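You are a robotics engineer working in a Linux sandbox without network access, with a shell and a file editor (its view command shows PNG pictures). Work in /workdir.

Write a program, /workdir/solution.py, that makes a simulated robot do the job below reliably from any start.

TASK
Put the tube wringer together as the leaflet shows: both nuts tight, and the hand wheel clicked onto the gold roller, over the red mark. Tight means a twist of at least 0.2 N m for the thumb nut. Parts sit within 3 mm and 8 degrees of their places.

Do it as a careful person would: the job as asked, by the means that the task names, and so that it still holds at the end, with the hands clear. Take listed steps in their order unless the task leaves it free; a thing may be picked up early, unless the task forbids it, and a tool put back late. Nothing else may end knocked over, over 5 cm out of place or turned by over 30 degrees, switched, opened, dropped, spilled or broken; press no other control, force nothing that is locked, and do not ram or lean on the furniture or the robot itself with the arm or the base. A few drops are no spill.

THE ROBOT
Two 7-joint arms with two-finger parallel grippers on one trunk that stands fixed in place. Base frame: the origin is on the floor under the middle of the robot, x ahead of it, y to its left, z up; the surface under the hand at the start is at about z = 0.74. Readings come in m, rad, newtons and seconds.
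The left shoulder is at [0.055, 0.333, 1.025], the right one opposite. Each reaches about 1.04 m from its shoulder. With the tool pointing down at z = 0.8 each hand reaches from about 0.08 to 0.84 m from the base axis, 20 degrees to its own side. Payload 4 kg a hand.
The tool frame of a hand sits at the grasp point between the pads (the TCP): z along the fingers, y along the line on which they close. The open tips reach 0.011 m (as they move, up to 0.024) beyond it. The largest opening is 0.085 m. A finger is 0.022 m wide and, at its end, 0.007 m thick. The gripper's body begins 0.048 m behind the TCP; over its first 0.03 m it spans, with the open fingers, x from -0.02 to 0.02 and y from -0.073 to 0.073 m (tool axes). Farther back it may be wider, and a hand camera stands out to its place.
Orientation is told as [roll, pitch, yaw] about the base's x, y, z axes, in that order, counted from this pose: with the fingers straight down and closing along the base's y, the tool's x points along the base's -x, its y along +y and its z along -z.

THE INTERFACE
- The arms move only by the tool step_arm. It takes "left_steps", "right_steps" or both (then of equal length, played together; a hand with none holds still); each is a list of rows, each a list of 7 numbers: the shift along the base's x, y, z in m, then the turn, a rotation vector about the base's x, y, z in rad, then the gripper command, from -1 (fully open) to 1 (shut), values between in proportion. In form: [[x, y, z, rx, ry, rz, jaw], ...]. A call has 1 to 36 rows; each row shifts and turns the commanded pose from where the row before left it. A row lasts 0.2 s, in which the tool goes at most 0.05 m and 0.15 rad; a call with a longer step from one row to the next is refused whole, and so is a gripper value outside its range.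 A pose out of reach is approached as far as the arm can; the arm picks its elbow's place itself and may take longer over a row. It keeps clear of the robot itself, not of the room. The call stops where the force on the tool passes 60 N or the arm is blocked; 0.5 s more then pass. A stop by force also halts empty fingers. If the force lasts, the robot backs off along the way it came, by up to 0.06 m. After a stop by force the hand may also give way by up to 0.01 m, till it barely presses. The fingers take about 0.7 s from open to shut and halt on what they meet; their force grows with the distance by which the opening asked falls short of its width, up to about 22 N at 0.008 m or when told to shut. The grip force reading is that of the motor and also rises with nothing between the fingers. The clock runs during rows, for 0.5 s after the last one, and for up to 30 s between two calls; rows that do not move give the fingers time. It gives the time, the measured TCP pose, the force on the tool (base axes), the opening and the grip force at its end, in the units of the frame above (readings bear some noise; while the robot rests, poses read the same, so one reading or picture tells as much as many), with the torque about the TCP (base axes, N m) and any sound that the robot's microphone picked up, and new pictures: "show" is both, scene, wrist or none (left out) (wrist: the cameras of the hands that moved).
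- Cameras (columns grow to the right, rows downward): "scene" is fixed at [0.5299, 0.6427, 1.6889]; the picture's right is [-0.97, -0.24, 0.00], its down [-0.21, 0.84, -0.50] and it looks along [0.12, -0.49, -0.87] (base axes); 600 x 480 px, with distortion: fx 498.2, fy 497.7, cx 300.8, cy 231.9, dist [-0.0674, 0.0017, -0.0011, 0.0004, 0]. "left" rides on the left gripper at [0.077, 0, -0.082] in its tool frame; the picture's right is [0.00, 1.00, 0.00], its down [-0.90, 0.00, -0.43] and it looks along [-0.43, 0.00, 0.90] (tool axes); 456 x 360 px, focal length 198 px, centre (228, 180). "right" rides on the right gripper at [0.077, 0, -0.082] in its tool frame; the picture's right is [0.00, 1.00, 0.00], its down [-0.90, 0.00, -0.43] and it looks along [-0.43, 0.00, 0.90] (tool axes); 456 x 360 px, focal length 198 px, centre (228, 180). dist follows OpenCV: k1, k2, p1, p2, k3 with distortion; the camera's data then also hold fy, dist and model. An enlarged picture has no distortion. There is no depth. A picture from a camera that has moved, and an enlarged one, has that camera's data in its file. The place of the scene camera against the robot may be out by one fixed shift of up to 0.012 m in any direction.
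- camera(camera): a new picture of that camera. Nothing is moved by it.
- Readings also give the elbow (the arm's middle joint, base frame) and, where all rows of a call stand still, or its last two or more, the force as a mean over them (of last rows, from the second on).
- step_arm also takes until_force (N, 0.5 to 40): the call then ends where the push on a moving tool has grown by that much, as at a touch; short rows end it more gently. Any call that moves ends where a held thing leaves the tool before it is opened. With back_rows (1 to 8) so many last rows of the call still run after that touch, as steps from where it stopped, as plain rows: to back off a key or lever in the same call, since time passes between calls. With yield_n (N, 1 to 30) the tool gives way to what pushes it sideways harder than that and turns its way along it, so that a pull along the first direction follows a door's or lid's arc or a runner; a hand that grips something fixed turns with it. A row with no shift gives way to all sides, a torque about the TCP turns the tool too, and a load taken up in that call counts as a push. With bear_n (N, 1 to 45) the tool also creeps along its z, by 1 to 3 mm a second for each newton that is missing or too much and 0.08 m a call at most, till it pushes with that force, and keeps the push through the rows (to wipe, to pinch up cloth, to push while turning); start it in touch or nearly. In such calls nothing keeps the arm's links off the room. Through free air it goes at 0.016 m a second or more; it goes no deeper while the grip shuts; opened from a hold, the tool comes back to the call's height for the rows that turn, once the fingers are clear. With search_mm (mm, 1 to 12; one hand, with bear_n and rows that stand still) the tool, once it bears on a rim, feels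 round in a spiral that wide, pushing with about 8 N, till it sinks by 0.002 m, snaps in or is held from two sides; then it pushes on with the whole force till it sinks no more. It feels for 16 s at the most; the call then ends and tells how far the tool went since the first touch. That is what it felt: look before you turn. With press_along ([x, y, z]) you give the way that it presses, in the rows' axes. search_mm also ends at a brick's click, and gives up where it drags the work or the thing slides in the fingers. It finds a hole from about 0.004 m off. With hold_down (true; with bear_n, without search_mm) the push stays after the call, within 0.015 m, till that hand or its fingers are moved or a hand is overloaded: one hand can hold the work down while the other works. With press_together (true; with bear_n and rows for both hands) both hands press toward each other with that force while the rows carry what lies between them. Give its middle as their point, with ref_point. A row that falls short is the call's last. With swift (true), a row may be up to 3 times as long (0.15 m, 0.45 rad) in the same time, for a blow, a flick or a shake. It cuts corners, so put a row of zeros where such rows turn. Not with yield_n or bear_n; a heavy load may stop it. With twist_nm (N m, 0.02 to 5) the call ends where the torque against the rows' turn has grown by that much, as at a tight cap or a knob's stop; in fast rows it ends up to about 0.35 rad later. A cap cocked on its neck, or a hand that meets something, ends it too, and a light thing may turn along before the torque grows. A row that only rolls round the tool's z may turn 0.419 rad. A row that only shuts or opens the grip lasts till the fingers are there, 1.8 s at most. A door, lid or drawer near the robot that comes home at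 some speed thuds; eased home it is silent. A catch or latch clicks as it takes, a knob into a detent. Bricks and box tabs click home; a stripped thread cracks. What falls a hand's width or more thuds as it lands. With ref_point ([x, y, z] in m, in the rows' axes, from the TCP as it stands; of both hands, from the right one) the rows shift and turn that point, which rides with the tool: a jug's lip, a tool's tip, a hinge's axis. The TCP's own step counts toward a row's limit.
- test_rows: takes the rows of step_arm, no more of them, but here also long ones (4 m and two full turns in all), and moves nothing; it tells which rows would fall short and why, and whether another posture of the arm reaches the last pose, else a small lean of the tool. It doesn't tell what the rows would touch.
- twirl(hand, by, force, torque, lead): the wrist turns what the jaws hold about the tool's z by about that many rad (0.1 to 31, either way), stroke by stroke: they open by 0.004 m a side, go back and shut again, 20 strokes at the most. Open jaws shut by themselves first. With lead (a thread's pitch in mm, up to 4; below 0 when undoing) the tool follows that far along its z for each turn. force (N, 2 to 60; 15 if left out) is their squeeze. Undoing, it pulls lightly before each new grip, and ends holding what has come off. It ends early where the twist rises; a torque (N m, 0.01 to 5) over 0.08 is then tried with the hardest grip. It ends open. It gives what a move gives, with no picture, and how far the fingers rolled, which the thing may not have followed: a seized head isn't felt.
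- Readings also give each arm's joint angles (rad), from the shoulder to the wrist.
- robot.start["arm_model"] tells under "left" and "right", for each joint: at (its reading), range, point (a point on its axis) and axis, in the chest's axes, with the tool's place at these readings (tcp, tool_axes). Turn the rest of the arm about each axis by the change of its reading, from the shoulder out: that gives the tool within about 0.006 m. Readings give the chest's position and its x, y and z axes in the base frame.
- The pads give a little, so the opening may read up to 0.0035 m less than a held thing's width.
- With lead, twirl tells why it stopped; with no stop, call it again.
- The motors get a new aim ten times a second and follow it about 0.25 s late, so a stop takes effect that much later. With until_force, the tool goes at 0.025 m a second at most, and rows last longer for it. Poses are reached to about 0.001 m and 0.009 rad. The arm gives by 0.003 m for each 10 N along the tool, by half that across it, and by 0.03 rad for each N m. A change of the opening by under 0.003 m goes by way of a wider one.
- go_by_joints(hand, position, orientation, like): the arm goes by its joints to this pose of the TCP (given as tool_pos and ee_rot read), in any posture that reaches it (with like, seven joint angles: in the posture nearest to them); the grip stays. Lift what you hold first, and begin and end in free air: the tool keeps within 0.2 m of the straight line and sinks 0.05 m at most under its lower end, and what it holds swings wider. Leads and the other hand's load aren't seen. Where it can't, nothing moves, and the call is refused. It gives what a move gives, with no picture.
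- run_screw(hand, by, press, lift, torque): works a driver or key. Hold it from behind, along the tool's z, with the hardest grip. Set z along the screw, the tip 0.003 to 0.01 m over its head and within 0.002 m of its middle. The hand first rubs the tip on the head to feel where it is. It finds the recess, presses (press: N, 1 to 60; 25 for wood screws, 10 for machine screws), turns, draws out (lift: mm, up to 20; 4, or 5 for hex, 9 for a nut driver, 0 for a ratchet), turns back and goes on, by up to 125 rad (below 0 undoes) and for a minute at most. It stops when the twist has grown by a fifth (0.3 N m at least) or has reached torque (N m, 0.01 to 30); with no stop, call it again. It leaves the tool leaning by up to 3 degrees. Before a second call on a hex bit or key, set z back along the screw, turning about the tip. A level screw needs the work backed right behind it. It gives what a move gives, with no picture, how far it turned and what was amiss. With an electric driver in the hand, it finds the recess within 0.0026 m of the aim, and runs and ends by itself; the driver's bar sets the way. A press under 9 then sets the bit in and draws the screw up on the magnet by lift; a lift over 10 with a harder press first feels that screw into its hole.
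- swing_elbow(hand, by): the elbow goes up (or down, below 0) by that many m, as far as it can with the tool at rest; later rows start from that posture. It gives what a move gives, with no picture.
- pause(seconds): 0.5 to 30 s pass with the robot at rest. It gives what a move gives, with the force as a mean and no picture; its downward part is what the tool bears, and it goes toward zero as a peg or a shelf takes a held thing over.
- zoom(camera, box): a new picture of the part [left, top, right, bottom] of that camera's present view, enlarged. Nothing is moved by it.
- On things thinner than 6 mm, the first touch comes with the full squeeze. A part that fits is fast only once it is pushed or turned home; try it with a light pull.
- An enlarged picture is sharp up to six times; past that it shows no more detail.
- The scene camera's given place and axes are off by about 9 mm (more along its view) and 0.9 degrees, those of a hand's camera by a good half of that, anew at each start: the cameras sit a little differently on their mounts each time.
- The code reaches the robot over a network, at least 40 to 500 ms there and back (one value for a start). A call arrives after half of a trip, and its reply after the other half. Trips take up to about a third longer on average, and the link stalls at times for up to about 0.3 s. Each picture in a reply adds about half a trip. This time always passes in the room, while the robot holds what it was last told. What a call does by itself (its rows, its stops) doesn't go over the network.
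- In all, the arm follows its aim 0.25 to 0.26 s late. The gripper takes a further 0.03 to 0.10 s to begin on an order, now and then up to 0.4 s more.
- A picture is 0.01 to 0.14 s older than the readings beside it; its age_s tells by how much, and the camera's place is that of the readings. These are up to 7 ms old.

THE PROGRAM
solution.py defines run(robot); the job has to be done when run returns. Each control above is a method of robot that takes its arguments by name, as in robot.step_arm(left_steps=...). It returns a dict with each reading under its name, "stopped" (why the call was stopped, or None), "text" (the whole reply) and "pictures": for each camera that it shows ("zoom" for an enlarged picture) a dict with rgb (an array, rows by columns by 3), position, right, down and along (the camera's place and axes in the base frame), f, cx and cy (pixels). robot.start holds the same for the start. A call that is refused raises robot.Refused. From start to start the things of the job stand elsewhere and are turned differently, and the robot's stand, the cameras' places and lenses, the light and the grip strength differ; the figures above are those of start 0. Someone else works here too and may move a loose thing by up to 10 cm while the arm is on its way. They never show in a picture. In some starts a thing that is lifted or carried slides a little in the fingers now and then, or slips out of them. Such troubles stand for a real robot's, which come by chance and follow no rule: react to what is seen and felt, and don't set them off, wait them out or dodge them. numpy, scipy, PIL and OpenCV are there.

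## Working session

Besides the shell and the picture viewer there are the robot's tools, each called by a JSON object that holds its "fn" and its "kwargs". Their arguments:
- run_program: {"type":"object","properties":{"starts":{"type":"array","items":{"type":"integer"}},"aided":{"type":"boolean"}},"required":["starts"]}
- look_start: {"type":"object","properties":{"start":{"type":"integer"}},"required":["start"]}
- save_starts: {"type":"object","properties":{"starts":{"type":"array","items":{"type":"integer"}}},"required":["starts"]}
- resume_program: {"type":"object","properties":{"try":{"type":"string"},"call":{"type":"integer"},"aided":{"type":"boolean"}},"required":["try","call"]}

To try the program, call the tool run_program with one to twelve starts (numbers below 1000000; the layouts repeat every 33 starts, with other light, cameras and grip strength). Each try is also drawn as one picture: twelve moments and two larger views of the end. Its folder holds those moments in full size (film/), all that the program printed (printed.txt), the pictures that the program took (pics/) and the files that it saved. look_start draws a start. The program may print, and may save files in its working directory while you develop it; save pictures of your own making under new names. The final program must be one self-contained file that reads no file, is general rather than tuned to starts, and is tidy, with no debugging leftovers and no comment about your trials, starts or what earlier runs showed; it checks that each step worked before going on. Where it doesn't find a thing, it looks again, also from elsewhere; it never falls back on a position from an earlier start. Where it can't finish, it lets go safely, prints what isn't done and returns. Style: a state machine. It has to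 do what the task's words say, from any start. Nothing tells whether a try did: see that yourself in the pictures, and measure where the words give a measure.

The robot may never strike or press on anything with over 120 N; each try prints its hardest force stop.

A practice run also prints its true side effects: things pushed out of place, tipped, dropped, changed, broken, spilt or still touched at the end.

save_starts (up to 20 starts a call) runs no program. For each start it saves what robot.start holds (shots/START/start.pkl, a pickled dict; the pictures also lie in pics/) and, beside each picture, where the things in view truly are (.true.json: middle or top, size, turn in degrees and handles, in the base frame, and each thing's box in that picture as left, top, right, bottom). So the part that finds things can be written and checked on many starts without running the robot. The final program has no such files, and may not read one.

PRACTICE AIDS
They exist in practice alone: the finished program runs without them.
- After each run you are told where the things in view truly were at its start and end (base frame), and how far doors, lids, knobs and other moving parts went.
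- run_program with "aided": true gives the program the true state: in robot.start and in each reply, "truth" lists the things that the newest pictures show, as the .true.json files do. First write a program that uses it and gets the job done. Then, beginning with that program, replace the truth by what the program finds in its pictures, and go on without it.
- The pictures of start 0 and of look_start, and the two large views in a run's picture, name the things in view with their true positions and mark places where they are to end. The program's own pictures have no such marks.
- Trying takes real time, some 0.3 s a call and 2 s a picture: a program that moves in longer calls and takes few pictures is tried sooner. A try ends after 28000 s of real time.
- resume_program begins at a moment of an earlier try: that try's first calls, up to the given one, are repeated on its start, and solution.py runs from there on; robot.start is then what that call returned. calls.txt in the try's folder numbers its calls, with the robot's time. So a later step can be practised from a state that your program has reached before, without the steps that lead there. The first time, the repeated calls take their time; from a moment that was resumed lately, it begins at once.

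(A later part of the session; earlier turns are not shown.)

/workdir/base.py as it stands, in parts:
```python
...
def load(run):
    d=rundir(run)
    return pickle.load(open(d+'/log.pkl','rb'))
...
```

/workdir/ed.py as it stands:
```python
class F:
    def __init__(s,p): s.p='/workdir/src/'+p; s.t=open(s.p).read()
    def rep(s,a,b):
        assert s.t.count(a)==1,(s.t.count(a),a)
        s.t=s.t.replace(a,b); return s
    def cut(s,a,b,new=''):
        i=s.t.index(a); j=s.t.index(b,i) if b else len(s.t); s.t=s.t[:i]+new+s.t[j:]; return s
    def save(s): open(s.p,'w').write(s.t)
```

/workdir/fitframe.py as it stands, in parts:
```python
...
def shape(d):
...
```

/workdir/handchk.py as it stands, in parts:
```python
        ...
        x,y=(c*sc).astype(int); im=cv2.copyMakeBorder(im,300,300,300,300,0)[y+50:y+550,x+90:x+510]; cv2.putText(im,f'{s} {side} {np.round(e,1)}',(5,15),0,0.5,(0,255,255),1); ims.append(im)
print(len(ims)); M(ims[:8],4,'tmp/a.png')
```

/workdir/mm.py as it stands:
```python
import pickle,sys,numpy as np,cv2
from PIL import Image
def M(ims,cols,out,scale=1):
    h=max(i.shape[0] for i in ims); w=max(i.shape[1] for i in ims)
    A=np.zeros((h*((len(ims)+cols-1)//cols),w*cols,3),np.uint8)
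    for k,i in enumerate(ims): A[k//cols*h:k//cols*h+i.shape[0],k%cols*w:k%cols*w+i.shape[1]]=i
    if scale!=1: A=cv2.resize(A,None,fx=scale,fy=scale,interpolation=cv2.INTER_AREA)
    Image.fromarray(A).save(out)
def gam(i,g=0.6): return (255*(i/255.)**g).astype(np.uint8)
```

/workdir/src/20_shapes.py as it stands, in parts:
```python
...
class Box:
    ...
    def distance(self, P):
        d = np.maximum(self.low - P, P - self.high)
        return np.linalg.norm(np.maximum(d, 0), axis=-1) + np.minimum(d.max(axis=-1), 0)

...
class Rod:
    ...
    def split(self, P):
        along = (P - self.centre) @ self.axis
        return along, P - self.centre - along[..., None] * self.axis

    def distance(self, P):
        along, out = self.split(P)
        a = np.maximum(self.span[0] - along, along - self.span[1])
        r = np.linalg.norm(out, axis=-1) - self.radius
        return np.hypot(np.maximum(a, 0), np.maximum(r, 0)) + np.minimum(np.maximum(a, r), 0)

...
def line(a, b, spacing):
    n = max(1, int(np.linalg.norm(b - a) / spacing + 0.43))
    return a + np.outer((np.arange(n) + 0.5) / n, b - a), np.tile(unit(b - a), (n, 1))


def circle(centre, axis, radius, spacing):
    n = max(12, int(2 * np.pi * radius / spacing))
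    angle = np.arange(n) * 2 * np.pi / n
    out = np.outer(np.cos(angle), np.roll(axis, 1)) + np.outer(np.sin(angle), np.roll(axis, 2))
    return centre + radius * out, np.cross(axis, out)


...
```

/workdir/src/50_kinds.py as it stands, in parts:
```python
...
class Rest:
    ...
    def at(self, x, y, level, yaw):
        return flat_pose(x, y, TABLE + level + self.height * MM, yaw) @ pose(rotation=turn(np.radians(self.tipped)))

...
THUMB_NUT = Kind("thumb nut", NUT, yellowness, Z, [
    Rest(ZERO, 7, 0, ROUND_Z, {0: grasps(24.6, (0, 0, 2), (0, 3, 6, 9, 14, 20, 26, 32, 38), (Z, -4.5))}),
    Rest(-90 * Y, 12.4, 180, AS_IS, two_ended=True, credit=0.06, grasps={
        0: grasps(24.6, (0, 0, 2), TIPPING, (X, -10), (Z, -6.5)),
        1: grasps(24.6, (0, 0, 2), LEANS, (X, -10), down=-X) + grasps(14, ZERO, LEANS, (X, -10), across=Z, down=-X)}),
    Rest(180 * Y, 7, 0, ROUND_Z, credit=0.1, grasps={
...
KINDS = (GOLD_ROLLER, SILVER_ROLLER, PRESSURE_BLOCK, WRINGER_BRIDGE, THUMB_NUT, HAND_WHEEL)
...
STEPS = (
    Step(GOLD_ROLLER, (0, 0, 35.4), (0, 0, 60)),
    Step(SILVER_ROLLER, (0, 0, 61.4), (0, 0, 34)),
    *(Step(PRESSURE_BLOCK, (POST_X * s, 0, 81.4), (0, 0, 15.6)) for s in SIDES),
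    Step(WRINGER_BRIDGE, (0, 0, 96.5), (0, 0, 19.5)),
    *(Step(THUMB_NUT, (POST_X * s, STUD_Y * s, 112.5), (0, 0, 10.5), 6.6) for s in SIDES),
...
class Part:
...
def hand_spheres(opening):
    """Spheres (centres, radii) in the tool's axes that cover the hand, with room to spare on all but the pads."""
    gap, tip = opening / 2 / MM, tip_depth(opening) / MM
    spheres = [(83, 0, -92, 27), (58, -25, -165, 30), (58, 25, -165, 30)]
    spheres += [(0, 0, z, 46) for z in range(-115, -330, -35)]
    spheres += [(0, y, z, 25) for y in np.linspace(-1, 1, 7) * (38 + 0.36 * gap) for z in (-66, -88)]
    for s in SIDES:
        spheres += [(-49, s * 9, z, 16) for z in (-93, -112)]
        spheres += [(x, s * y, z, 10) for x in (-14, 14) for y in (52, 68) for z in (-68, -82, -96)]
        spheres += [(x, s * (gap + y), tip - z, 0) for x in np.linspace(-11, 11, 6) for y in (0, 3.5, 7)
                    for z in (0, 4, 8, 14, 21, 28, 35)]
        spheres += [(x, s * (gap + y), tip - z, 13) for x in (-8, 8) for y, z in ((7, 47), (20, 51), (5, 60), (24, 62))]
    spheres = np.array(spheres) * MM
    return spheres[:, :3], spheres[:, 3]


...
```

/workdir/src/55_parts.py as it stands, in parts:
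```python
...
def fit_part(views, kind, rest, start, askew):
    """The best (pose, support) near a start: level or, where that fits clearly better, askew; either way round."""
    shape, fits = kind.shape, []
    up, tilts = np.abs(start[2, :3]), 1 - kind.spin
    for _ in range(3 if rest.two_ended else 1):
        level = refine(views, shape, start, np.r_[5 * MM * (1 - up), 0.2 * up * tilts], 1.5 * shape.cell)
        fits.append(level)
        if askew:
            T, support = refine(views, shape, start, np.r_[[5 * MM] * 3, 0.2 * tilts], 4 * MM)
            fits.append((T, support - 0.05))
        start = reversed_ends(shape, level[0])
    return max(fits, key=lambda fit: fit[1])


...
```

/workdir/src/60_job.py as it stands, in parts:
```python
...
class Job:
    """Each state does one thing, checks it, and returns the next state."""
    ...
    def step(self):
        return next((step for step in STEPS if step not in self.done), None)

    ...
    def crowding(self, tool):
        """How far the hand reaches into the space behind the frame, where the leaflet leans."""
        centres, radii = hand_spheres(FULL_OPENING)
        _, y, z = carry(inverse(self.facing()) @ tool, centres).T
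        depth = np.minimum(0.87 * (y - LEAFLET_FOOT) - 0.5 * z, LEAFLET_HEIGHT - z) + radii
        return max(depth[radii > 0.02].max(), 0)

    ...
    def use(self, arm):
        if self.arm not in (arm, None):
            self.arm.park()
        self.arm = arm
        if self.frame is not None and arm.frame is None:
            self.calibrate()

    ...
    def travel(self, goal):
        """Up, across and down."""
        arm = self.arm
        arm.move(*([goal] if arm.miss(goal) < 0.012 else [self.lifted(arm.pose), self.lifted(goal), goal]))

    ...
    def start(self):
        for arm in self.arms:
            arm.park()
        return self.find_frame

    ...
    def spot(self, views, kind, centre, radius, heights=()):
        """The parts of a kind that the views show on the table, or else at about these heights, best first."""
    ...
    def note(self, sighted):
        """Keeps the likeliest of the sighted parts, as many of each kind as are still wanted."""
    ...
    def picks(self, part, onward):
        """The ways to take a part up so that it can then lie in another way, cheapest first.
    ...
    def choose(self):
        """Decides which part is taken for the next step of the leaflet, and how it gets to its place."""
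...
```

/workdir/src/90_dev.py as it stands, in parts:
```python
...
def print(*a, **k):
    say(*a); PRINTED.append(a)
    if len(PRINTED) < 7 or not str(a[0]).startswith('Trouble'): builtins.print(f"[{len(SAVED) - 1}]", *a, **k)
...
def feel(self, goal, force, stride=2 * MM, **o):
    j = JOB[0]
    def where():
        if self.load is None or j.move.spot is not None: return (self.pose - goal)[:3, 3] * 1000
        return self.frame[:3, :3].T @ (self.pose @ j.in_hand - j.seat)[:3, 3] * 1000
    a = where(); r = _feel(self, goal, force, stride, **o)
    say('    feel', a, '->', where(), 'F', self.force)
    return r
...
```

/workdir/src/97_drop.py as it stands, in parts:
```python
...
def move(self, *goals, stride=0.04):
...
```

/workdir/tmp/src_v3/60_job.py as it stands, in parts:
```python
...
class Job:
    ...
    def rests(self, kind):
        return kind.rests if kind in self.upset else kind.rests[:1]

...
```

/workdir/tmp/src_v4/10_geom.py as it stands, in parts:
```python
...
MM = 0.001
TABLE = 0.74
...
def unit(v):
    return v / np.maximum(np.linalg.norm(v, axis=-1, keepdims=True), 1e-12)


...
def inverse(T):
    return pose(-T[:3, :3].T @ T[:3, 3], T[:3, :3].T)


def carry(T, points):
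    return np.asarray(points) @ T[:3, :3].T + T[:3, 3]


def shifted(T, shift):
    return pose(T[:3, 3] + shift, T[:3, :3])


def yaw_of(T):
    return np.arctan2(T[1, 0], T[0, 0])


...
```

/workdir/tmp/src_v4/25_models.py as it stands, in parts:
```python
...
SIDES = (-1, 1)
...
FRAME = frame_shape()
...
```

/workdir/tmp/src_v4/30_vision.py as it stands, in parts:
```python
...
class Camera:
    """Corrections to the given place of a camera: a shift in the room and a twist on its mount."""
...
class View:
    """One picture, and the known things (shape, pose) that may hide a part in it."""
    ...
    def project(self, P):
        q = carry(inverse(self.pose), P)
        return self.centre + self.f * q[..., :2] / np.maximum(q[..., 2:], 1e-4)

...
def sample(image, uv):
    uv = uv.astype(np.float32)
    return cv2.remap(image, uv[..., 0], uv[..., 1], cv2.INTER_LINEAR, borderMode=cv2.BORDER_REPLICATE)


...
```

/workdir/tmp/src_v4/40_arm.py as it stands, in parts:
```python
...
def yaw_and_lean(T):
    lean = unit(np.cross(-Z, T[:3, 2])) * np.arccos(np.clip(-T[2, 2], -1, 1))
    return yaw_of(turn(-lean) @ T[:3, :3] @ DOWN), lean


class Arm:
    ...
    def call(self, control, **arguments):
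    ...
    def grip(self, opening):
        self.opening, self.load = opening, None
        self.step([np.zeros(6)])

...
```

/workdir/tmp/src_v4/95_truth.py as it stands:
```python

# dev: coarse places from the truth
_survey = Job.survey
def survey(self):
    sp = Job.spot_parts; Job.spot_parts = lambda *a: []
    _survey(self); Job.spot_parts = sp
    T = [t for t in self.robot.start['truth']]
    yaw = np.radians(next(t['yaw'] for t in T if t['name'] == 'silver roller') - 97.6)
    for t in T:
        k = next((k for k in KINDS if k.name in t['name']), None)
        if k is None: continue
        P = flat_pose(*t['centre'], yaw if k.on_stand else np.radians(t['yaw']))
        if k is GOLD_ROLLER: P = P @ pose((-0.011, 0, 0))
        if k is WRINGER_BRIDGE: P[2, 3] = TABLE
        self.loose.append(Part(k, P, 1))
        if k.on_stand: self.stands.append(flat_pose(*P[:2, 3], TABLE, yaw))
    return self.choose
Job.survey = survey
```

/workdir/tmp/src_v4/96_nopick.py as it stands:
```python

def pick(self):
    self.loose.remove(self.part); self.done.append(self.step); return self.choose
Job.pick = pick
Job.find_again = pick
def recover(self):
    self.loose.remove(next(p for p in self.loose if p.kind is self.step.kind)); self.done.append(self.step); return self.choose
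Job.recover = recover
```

{"fn": "run_program", "kwargs": {"starts": [0], "aided": true}}

```text
start 0: the program ran to its end; ended at 53 s after 31 calls; force stops 0; side effects: none; picture: runs/017_start0/film.png
truly, at the start (base frame, m): gold roller middle [0.626, -0.156, 0.761], turned 26.0 degrees; silver roller middle [0.692, -0.158, 0.761], turned -4.0 degrees; pressure block middle [0.723, 0.283, 0.755], turned 16.0 degrees; pressure block middle [0.805, 0.317, 0.755], turned 85.0 degrees; wringer bridge middle [0.659, 0.436, 0.752], turned -76.0 degrees; hand wheel middle [0.764, -0.172, 0.769], turned 169.0 degrees; thumb nut middle [0.638, 0.254, 0.747], turned 119.0 degrees; thumb nut middle [0.847, 0.045, 0.747], turned -11.0 degrees; blue painting middle [0.626, -0.45, 0.748], turned -86.0 degrees
truly, at the end (base frame, m): gold roller middle [0.626, -0.156, 0.761], turned 26.0 degrees; silver roller middle [0.692, -0.158, 0.761], turned -4.0 degrees; pressure block middle [0.723, 0.283, 0.755], turned 16.0 degrees; pressure block middle [0.805, 0.317, 0.755], turned 85.0 degrees; wringer bridge middle [0.659, 0.436, 0.752], turned -76.0 degrees; hand wheel middle [0.764, -0.172, 0.769], turned 169.0 degrees; thumb nut middle [0.638, 0.254, 0.747], turned 119.0 degrees; thumb nut middle [0.847, 0.045, 0.747], turned -11.0 degrees
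```

```bash
cd /workdir && cat > handchk2.py <<'EOF'
from base import *
D=pickle.load(open('runs/017_start0/hand.pkl','rb')); ims=[]
for k in [int(a) for a in sys.argv[1:]]:
    pic,T,w=D[k]; v=View(pic,Camera()); e=unit(carry(inverse(T),v.eye)); ax=1 if abs(e[0])>0.7 else 0
    # orthorectify on the tool's middle plane, 3 px per mm
    a,z=np.meshgrid(np.arange(-110,110,1/3.),np.arange(-190,40,1/3.)); P=np.zeros(a.shape+(3,)); P[...,ax]=a*MM; P[...,2]=z*MM
    im=gam(sample(v.rgb,v.project(carry(T,P))),0.5).copy()
    for t in range(-100,101,20): cv2.line(im,((t+110)*3,0),((t+110)*3,689),(0,160,255),1); cv2.putText(im,str(t),((t+110)*3+2,684),0,0.4,(255,255,0),1)
    for t in range(-180,40,20): cv2.line(im,(0,(t+190)*3),(659,(t+190)*3),(0,160,255),1); cv2.putText(im,str(t),(2,(t+190)*3-2),0,0.4,(255,255,0),1)
    C,R=hand_spheres(round(w,3))
    m=np.zeros(im.shape[:2],np.uint8)
    for c,r in zip(C/MM,R/MM): cv2.circle(m,(int((c[ax]+110)*3),int((c[2]+190)*3)),int(r*3)+1,255,-1)
    cv2.drawContours(im,cv2.findContours(m,cv2.RETR_LIST,cv2.CHAIN_APPROX_NONE)[0],-1,(255,0,255),1)
    cv2.putText(im,f'{k} w={w*1000:.0f} {np.round(e,2)}',(40,15),0,0.5,(0,255,255),1); ims.append(im)
print(len(D)); M(ims,3,'tmp/a.png')
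EOF
python3 handchk2.py 0 1 2 3 4 7
```

```text
9
```

View /workdir/tmp/a.png

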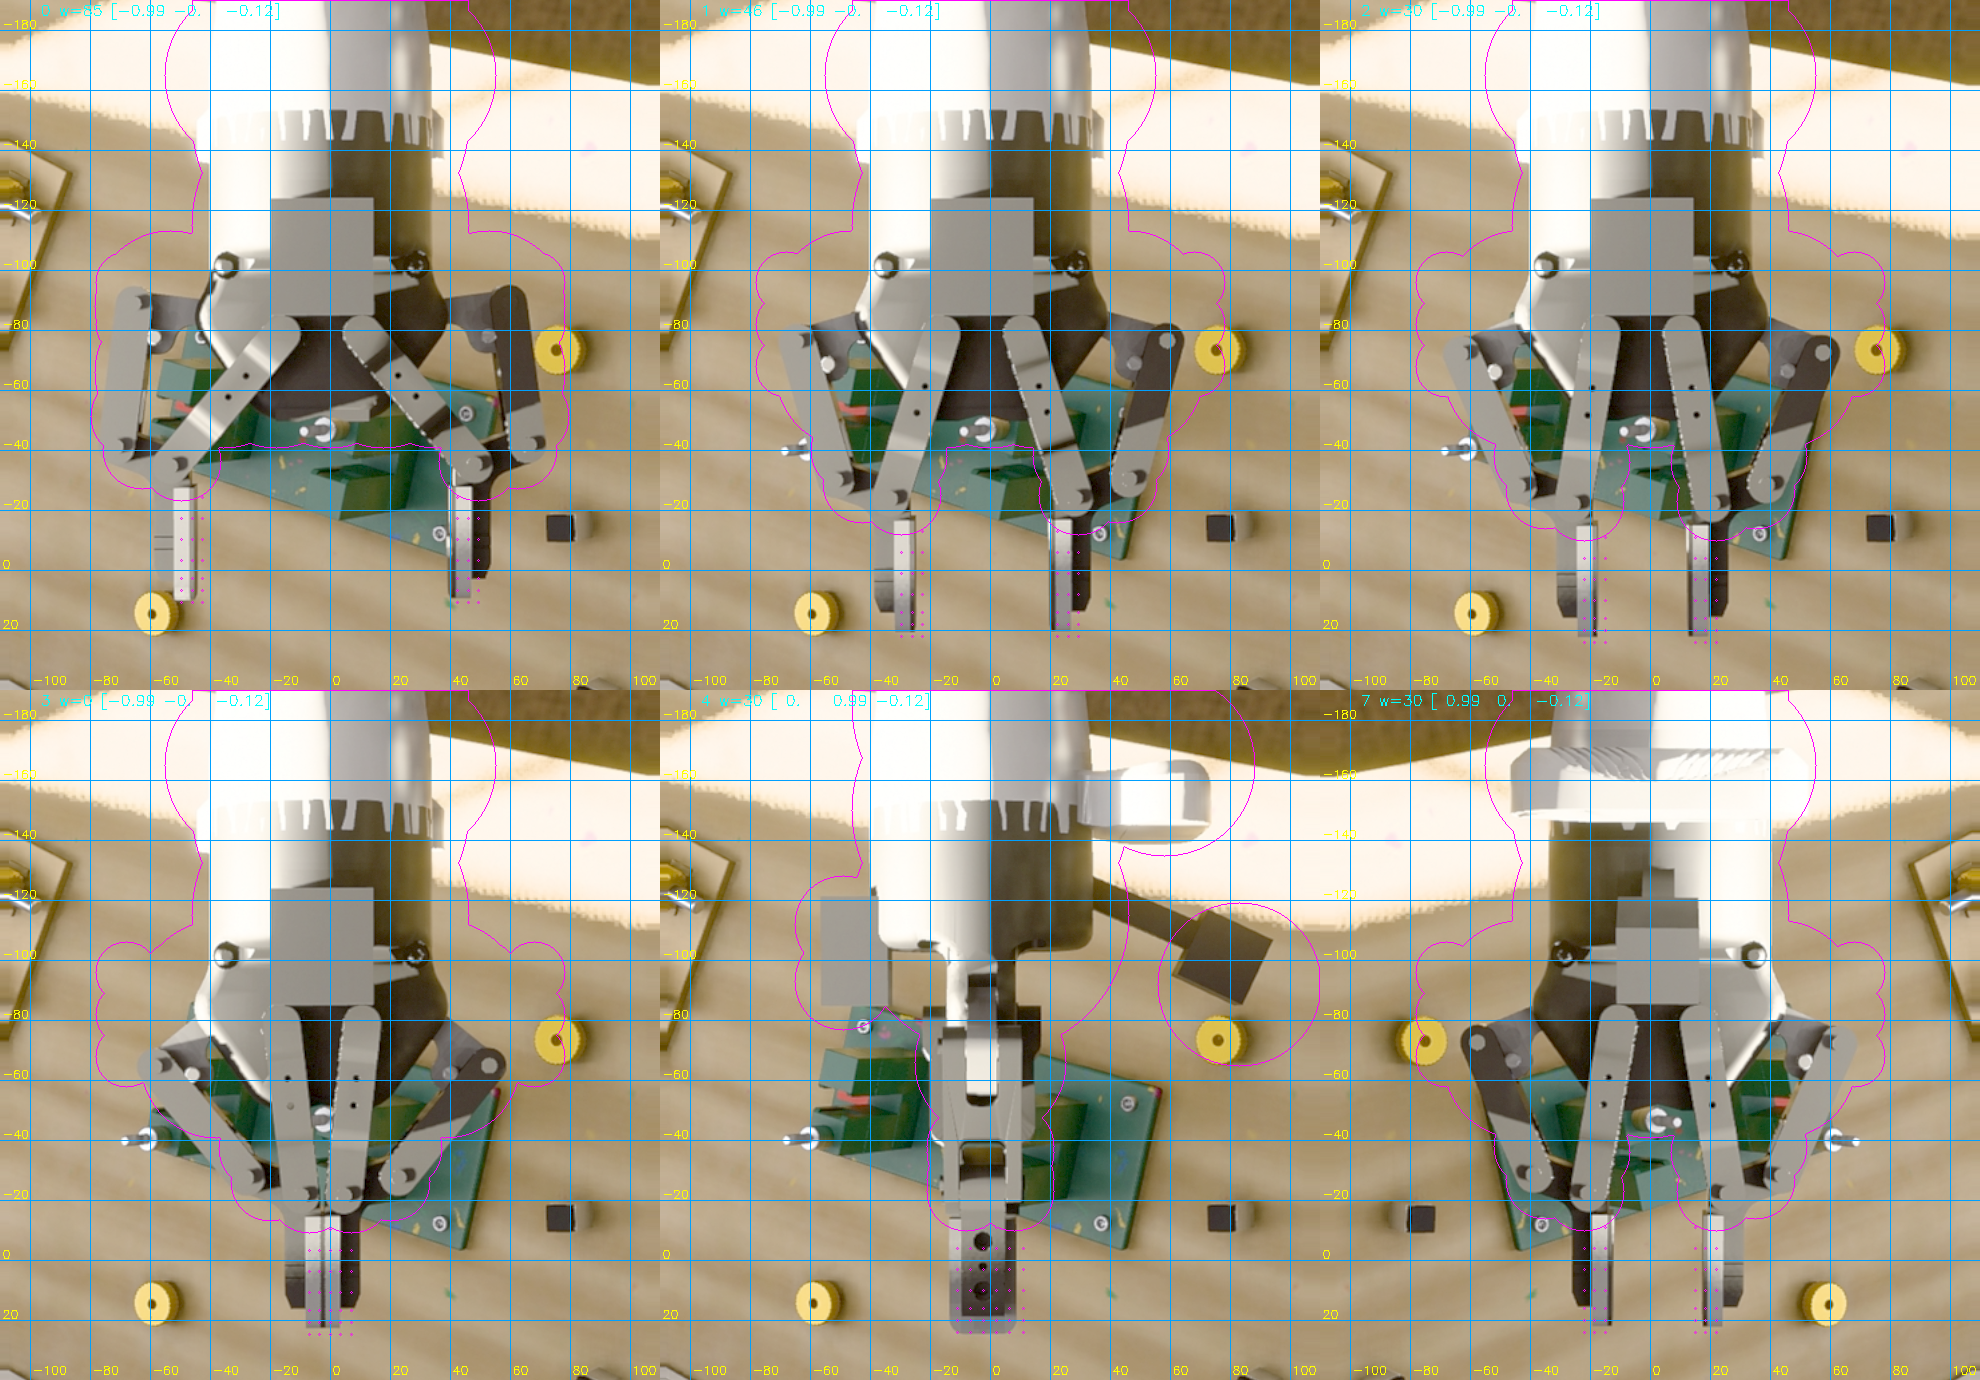

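```bash
cd /workdir && python3 - <<'EOF'
from ed import F
f=F('50_kinds.py')
f.cut("    spheres = [(83, 0, -92, 27)","    spheres = np.array(spheres) * MM",'''    spheres = [(80, 0, -98, 23)] + [(57, y, -153, 23) for y in (-33, -11, 11, 33)]                      # cameras
    spheres += [(-47, y, z, 11) for y in (-10, 0, 10) for z in (-91, -103, -115)]                       # socket
    spheres += [(0, 0, z, 44) for z in range(-145, -330, -25)]                                          # wrist
    spheres += [(28 * np.cos(a), 28 * np.sin(a), -113, 13) for a in np.radians(range(0, 360, 24))]
    spheres += [(0, y, z, 20) for y in (-26, -9, 9, 26) for z in (-66, -85)]                            # palm
    for s in SIDES:
        links = (14, (gap + 7, tip - 44), (13, -79)), (7, (gap + 25, tip - 52), (56 + 0.2 * gap, -64 - 0.55 * gap))
        spheres += [(t * x, s * y, z, 10) for x, a, b in links for y, z in np.linspace(a, b, 6) for t in SIDES]
        spheres += [(0, s * (gap + 16), tip - 51, 14)]
        spheres += [(x, s * (gap + y), tip - z, 0) for x in np.linspace(-11, 11, 6)                     # finger
                    for z in (0, 4, 8, 14, 21, 28, 35) for y in np.linspace(0, 7 if z < 8 else 12.5, 3)]
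''')
f.save()
f=F('60_job.py')
f.rep("return max(depth[radii > 0.02].max(), 0)","return max(depth[radii > 0.015].max(), 0)")
f.save()
EOF
python3 handchk2.py 0 2 3 4; cat > plan_all.py <<'EOF'
from base import *
import types, multiprocessing as mp, os
exec(os.environ.get('PATCH',''))
def make(s):
    st=pickle.load(open(f'shots/{s}/start.pkl','rb')); robot=types.SimpleNamespace(start=st); j=Job(robot); j.frame=FR[s]
    for a in j.arms: a.frame=j.frame
    j.arm=j.arms[1]; j.use=lambda arm: setattr(j,'arm',arm); return j
FR={}; PARTS={}
for d in sorted(glob.glob('runs/01[3-6]_start*')):
    s=int(d.split('start')[1])%33; S=pickle.load(open(d+'/states.pkl','rb')); o=next(x for x in S if x[1]=='choose')[2][3]
    FR[s]=np.array(o['frame'][1]); names=[k.name for k in KINDS]
    PARTS[s]=[(p[3]['kind'][1],np.array(p[3]['pose'][1])) for p in o['loose']]
def one(s):
    j=make(s); j.loose=[Part(KINDS[k],KINDS[k].rests[0],T) for k,T in PARTS[s]]; j.note(list(j.loose)); out=f'{s:2d} n={len(j.loose)} '
    lean=lambda T: np.degrees(np.linalg.norm(yaw_and_lean(T@j.move.tool)[1])); t=time.time()
    while j.step:
        for k in range(5):
            try: j.choose()
            except Trouble as e: out+=' FAIL'; break
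            m=j.move; out+=f" {j.step.kind.name.split()[-1][:2]}{m.arm.side[0]}{m.cost:.1f}/{lean(m.start):.0f}"+('R' if m.spot else '')+('T' if m.opening-m.width<0.01 else '')
            if not m.spot: break
            j.part.rest,j.part.pose=m.spot.rest,m.goal
        if j.part in j.loose: j.loose.remove(j.part)
        j.done.append(j.step)
    return out+' %.0fs'%(time.time()-t)
if __name__=='__main__':
    with mp.Pool(2) as P:
        for o in P.map(one,sorted(FR),1): print(o)
EOF
export OMP_NUM_THREADS=1 OPENBLAS_NUM_THREADS=1; timeout 550 python3 plan_all.py
```

```text
9
 0 n=8  rol0.5/7 ror0.8/0 bll0.4/0 bll0.5/6 brl0.2/0 nul0.2/0 nul2.6/26R nul1.5/6 whr1.1/16 9s
 1 n=8  ror0.1/0 ror0.1/0 blr0.2/0 blr0.2/0 brr0.1/0 nur0.2/0 nur0.3/0 whr0.9/16 19s
 2 n=8  ror0.1/0 ror0.1/0 blr0.3/0 blr0.6/12 brl0.3/0 nul0.2/0 nul0.2/0 whr1.1/17 9s
 3 n=8  ror0.1/0 ror0.1/0 blr0.2/0 blr0.2/0 brl0.3/0 nul0.2/0 nul0.3/0 whr1.1/16 14s
 4 n=8  ror0.1/0 ror0.1/0 blr0.2/0 bll0.4/0 brl0.1/0 nul0.2/0 nul0.7/0 whr1.1/16 13s
 5 n=8  rol0.4/0 rol0.4/7 bll0.2/0 bll0.4/6 brl1.0/18 nul0.2/0 nul0.2/0 whr1.1/16 8s
 6 n=8  ror0.1/0 ror0.1/0 bll0.4/0 bll0.2/0 brl0.1/0 nul0.2/0 nur0.4/0 whr0.9/16 16s
 7 n=8  ror0.1/0 ror0.1/0 blr0.2/0 blr0.4/6 brl0.3/0 nul0.9/3 nul1.1/3 whr1.1/17 10s
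 8 n=8  ror0.1/0 ror0.1/0 blr0.2/0 blr0.2/0 brr0.1/0 nur0.2/0 nur0.2/0 whr0.9/16 8s
 9 n=8  ror0.2/0 ror0.2/0 bll0.4/0 bll0.4/0 brl0.1/0 nul0.2/0 nul2.6/26R nul1.5/6 whr1.1/16 9s
10 n=8  ror0.1/0 ror0.1/0 blr0.3/0 blr0.5/6 brr0.1/0 nur0.2/0 nur0.2/0 whr0.9/16 9s
11 n=8  ror0.2/0 ror0.2/0 bll0.4/0 bll0.2/0 brl0.1/0 nul0.2/0 nul0.2/0 whr1.1/16 8s
12 n=8  ror0.1/0 ror0.1/0 blr0.6/12 bll1.4/18 brl0.1/0 nul0.2/0 nul1.0/3 whr1.1/16 9s
13 n=8  ror0.1/0 ror0.1/0 blr0.2/0 bll0.4/0 brl0.1/0 nul0.2/0 nul0.2/0 whl0.9/16 15s
14 n=8  ror0.2/0 ror0.2/0 bll0.4/0 bll0.4/0 brl0.4/6 nul0.2/0 nur1.1/3 whr0.9/17 8s
15 n=8  ror0.1/0 ror0.1/0 blr0.4/0 blr0.2/0 brl0.6/6 nul0.2/0 nul0.7/0R nur0.5/0 whr0.9/16 16s
16 n=8  ror0.2/0 ror0.2/0 bll0.4/0 bll0.4/0 brl0.1/0 nul0.2/0 nul1.7/6 whr1.1/16 11s
17 n=8  ror0.1/0 ror0.1/0 blr0.3/0 blr0.2/0 brl0.3/0 nul0.2/0 nul0.2/0 whr1.1/17 10s
18 n=8  ror0.1/0 ror0.1/0 blr0.2/0 blr0.2/0 brl0.8/6 nul0.3/0 nur0.4/0 whr0.9/17 10s
19 n=8  ror0.1/0 ror0.1/0 bll0.4/0 bll0.5/6 brl0.4/6 nul0.2/0 nur0.4/0 whr1.0/21 9s
```

View /workdir/tmp/a.png

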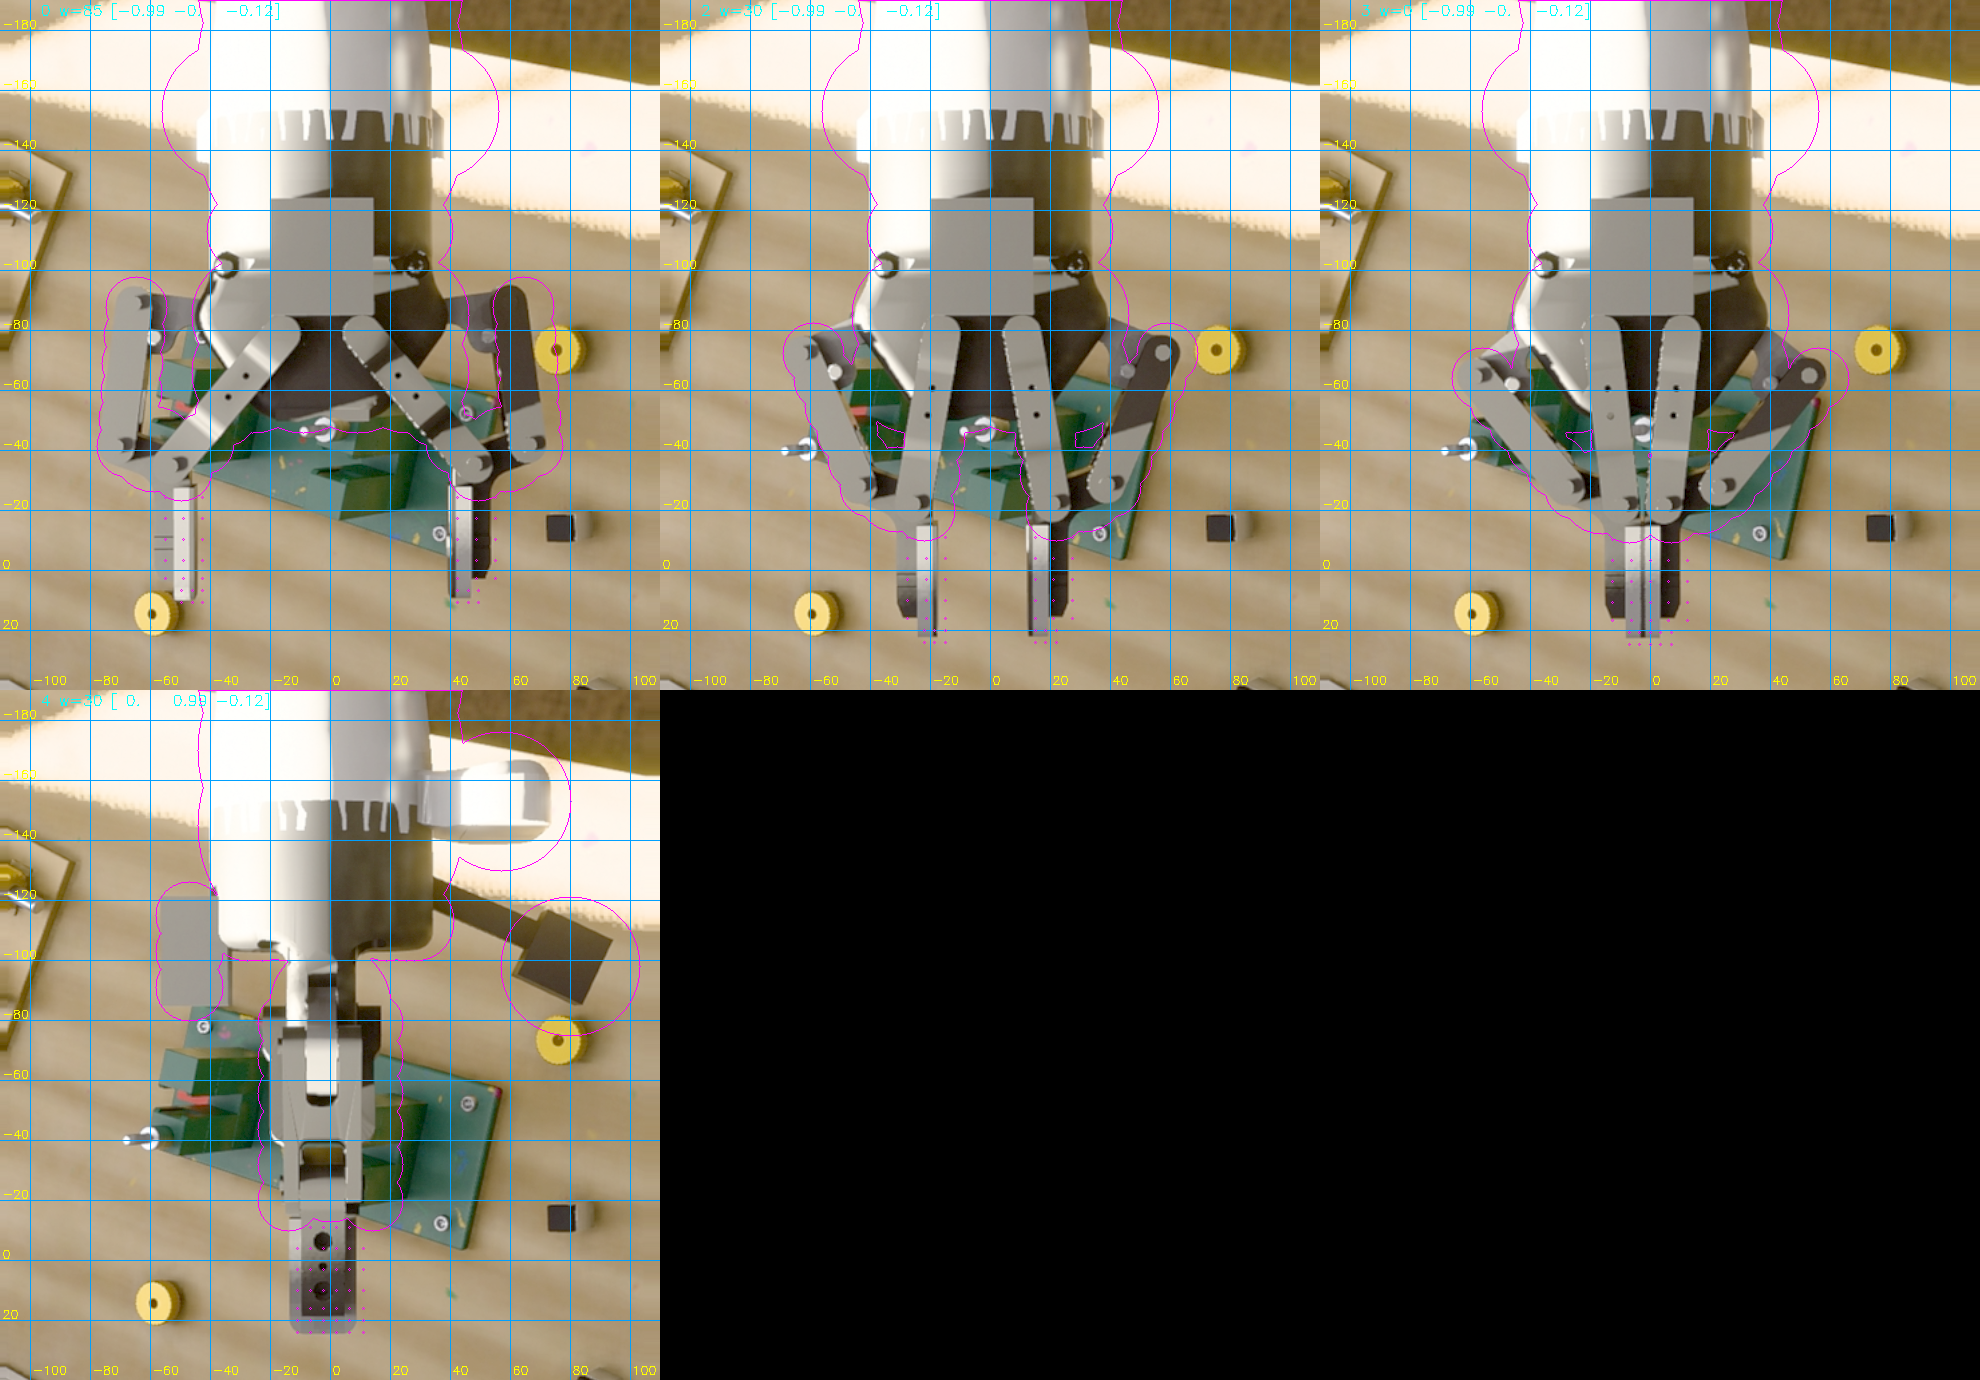

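```bash
cd /workdir && cat > pmap.py <<'EOF'
from plan_all import *
def row(a):
    s,ki,ri,nd,y=a; j=make(s); j.done=list(STEPS[:nd]); kind=KINDS[ki]; out=''
    for x in np.arange(0.16,-0.161,-0.02):
        p=carry(j.frame,(-x,y,0)); part=Part(kind,kind.rests[ri],kind.rests[ri].at(p[0],p[1],0,yaw_of(j.frame)+0.4))
        if FRAME.distance(np.array([x,y,0.004]))<kind.shape.reach*0.7: out+='  #'; continue
        j.part=part; j.loose=[part]; P=[]
        for o in part.rest.grasps:
            P=P or j.picks(part,o)
        out+='  X' if not P else '%3d'%min(9,P[0].cost*3)
    return '%5.2f %s'%(y,out)
if __name__=='__main__':
    if len(sys.argv)<2:
        print({s:np.round(F[:2,3],3).tolist() for s,F in FR.items()})
        for name in ('nut','block','bridge'):
            pts=np.array([carry(inverse(FR[s]),T[:3,3])[:2] for s in FR for k,T in PARTS[s] if name in KINDS[k].name]); print(name,np.round(pts[np.argsort(-pts[:,1])][:14]*1000).astype(int).tolist())
    for a in sys.argv[1:]:
        s,ki,ri,nd=map(int,a.split(':')); print(a,FR[s][:2,3])
        with mp.Pool(2) as P: print('\n'.join(P.map(row,[(s,ki,ri,nd,y) for y in (0.18,0.16,0.14,0.12,0.1,0.085,0.07,0.058,0,-0.058,-0.07,-0.085,-0.1)],1)))
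EOF
export OMP_NUM_THREADS=1 OPENBLAS_NUM_THREADS=1; python3 pmap.py; time timeout 570 python3 pmap.py 16:4:0:6
```

```text
{0: [0.716, 0.125], 1: [0.516, -0.025], 16: [0.666, 0.025], 3: [0.516, -0.025], 4: [0.566, 0.025], 6: [0.566, 0.025], 10: [0.565, -0.075], 12: [0.616, -0.025], 2: [0.616, 0.025], 5: [0.666, 0.125], 7: [0.616, -0.025], 8: [0.489, -0.524], 9: [0.666, 0.025], 11: [0.616, 0.125], 13: [0.416, 0.075], 14: [0.666, 0.025], 15: [0.666, -0.025], 17: [0.616, 0.025], 18: [0.666, -0.076], 19: [0.666, -0.025]}
nut [[-142, 196], [-188, 160], [45, 154], [33, 152], [-125, 137], [81, 130], [50, 127], [-99, 124], [37, 119], [-181, 109], [16, 106], [-70, 101], [-32, 99], [-22, 95]]
block [[-302, 221], [-34, 161], [-94, 144], [-141, 120], [-116, 119], [3, 116], [-55, 115], [61, 108], [-92, 106], [-192, 89], [-139, 78], [79, 75], [-173, 61], [-177, 56]]
bridge [[-279, 193], [-209, 143], [-286, 124], [-269, 81], [-308, 56], [-316, 53], [-298, 28], [-316, 28], [-246, 23], [-218, 12], [-239, 8], [-200, 0], [-286, -42], [-312, -52]]
16:4:0:6 [0.6657 0.0246]
 0.18   2  2  2  2  2  2  2  2  2  1  1  1  1  1  1  1  1
 0.16   1  1  1  2  2  2  2  1  1  1  1  1  1  1  1  1  1
 0.14   1  1  1  1  1  1  1  1  1  1  1  1  1  1  1  1  1
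 0.12   1  1  1  1  1  1  1  1  1  1  1  1  1  1  1  1  0
 0.10   1  1  1  1  1  1  1  1  1  1  1  1  1  0  0  0  0
 0.09   1  1  1  1  1  1  3  3  X  X  2  1  0  0  0  0  0
 0.07   0  0  1  1  1  1  X  X  X  X  X  2  0  0  0  0  0
 0.06   0  0  0  0  1  1  X  X  X  X  X  X  1  0  0  0  0
 0.00   0  0  1  #  #  #  #  #  #  #  #  #  #  #  0  0  0
-0.06   0  0  0  0  1  1  1  1  1  1  1  1  0  0  0  0  0
-0.07   0  0  0  0  0  0  0  0  0  0  0  0  0  0  0  0  0
-0.09   0  0  0  0  0  0  0  0  0  0  0  0  0  0  0  0  0
-0.10   0  0  0  0  0  0  0  0  0  0  0  0  0  0  0  0  0
real	4m36.874s
user	8m55.749s
sys	0m0.367s
```

```bash
cd /workdir && python3 - <<'EOF'
from ed import F
f=F('55_parts.py')
f.rep("""            fits.append((T, support - 0.05))
""","""            if T[2, 3] > TABLE + (rest.height - 2) * MM:
                fits.append((T, support - 0.05))
""")
f.save()
EOF
cat > src/96_retest.py <<'EOF'

# dev: after the job, tries each nut again with 0.2 N m
HOLDS = []
_ph = Job.press_home
def press_home(self):
    if self.step.kind is THUMB_NUT: HOLDS.append((self.arm, self.arm.pose))
    return _ph(self)
Job.press_home = press_home
_fin = Job.finish
def finish(self):
    for arm, T in HOLDS if not self.step else ():
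        self.use(arm); arm.opening = 0.04; self.travel(shifted(T, 0.03 * Z)); arm.feel(T, 5)
        arm.call("twirl", hand=arm.side, by=1.5, force=15, torque=0.21, lead=1.0)
        print('retest', re.sub(r'\s+', ' ', ' '.join(x for x in arm.text.split('\n') if not x.startswith(('left_', 'right_', 'chest', 'time'))))[:170])
        arm.grip(0.04); arm.move(shifted(arm.pose, 0.04 * Z))
    _fin(self)
Job.finish = finish
EOF
rm -f src/96_nopick.py src/95_truth.py; ./build.sh src/96_retest.py
```

```text
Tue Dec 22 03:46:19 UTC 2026
```

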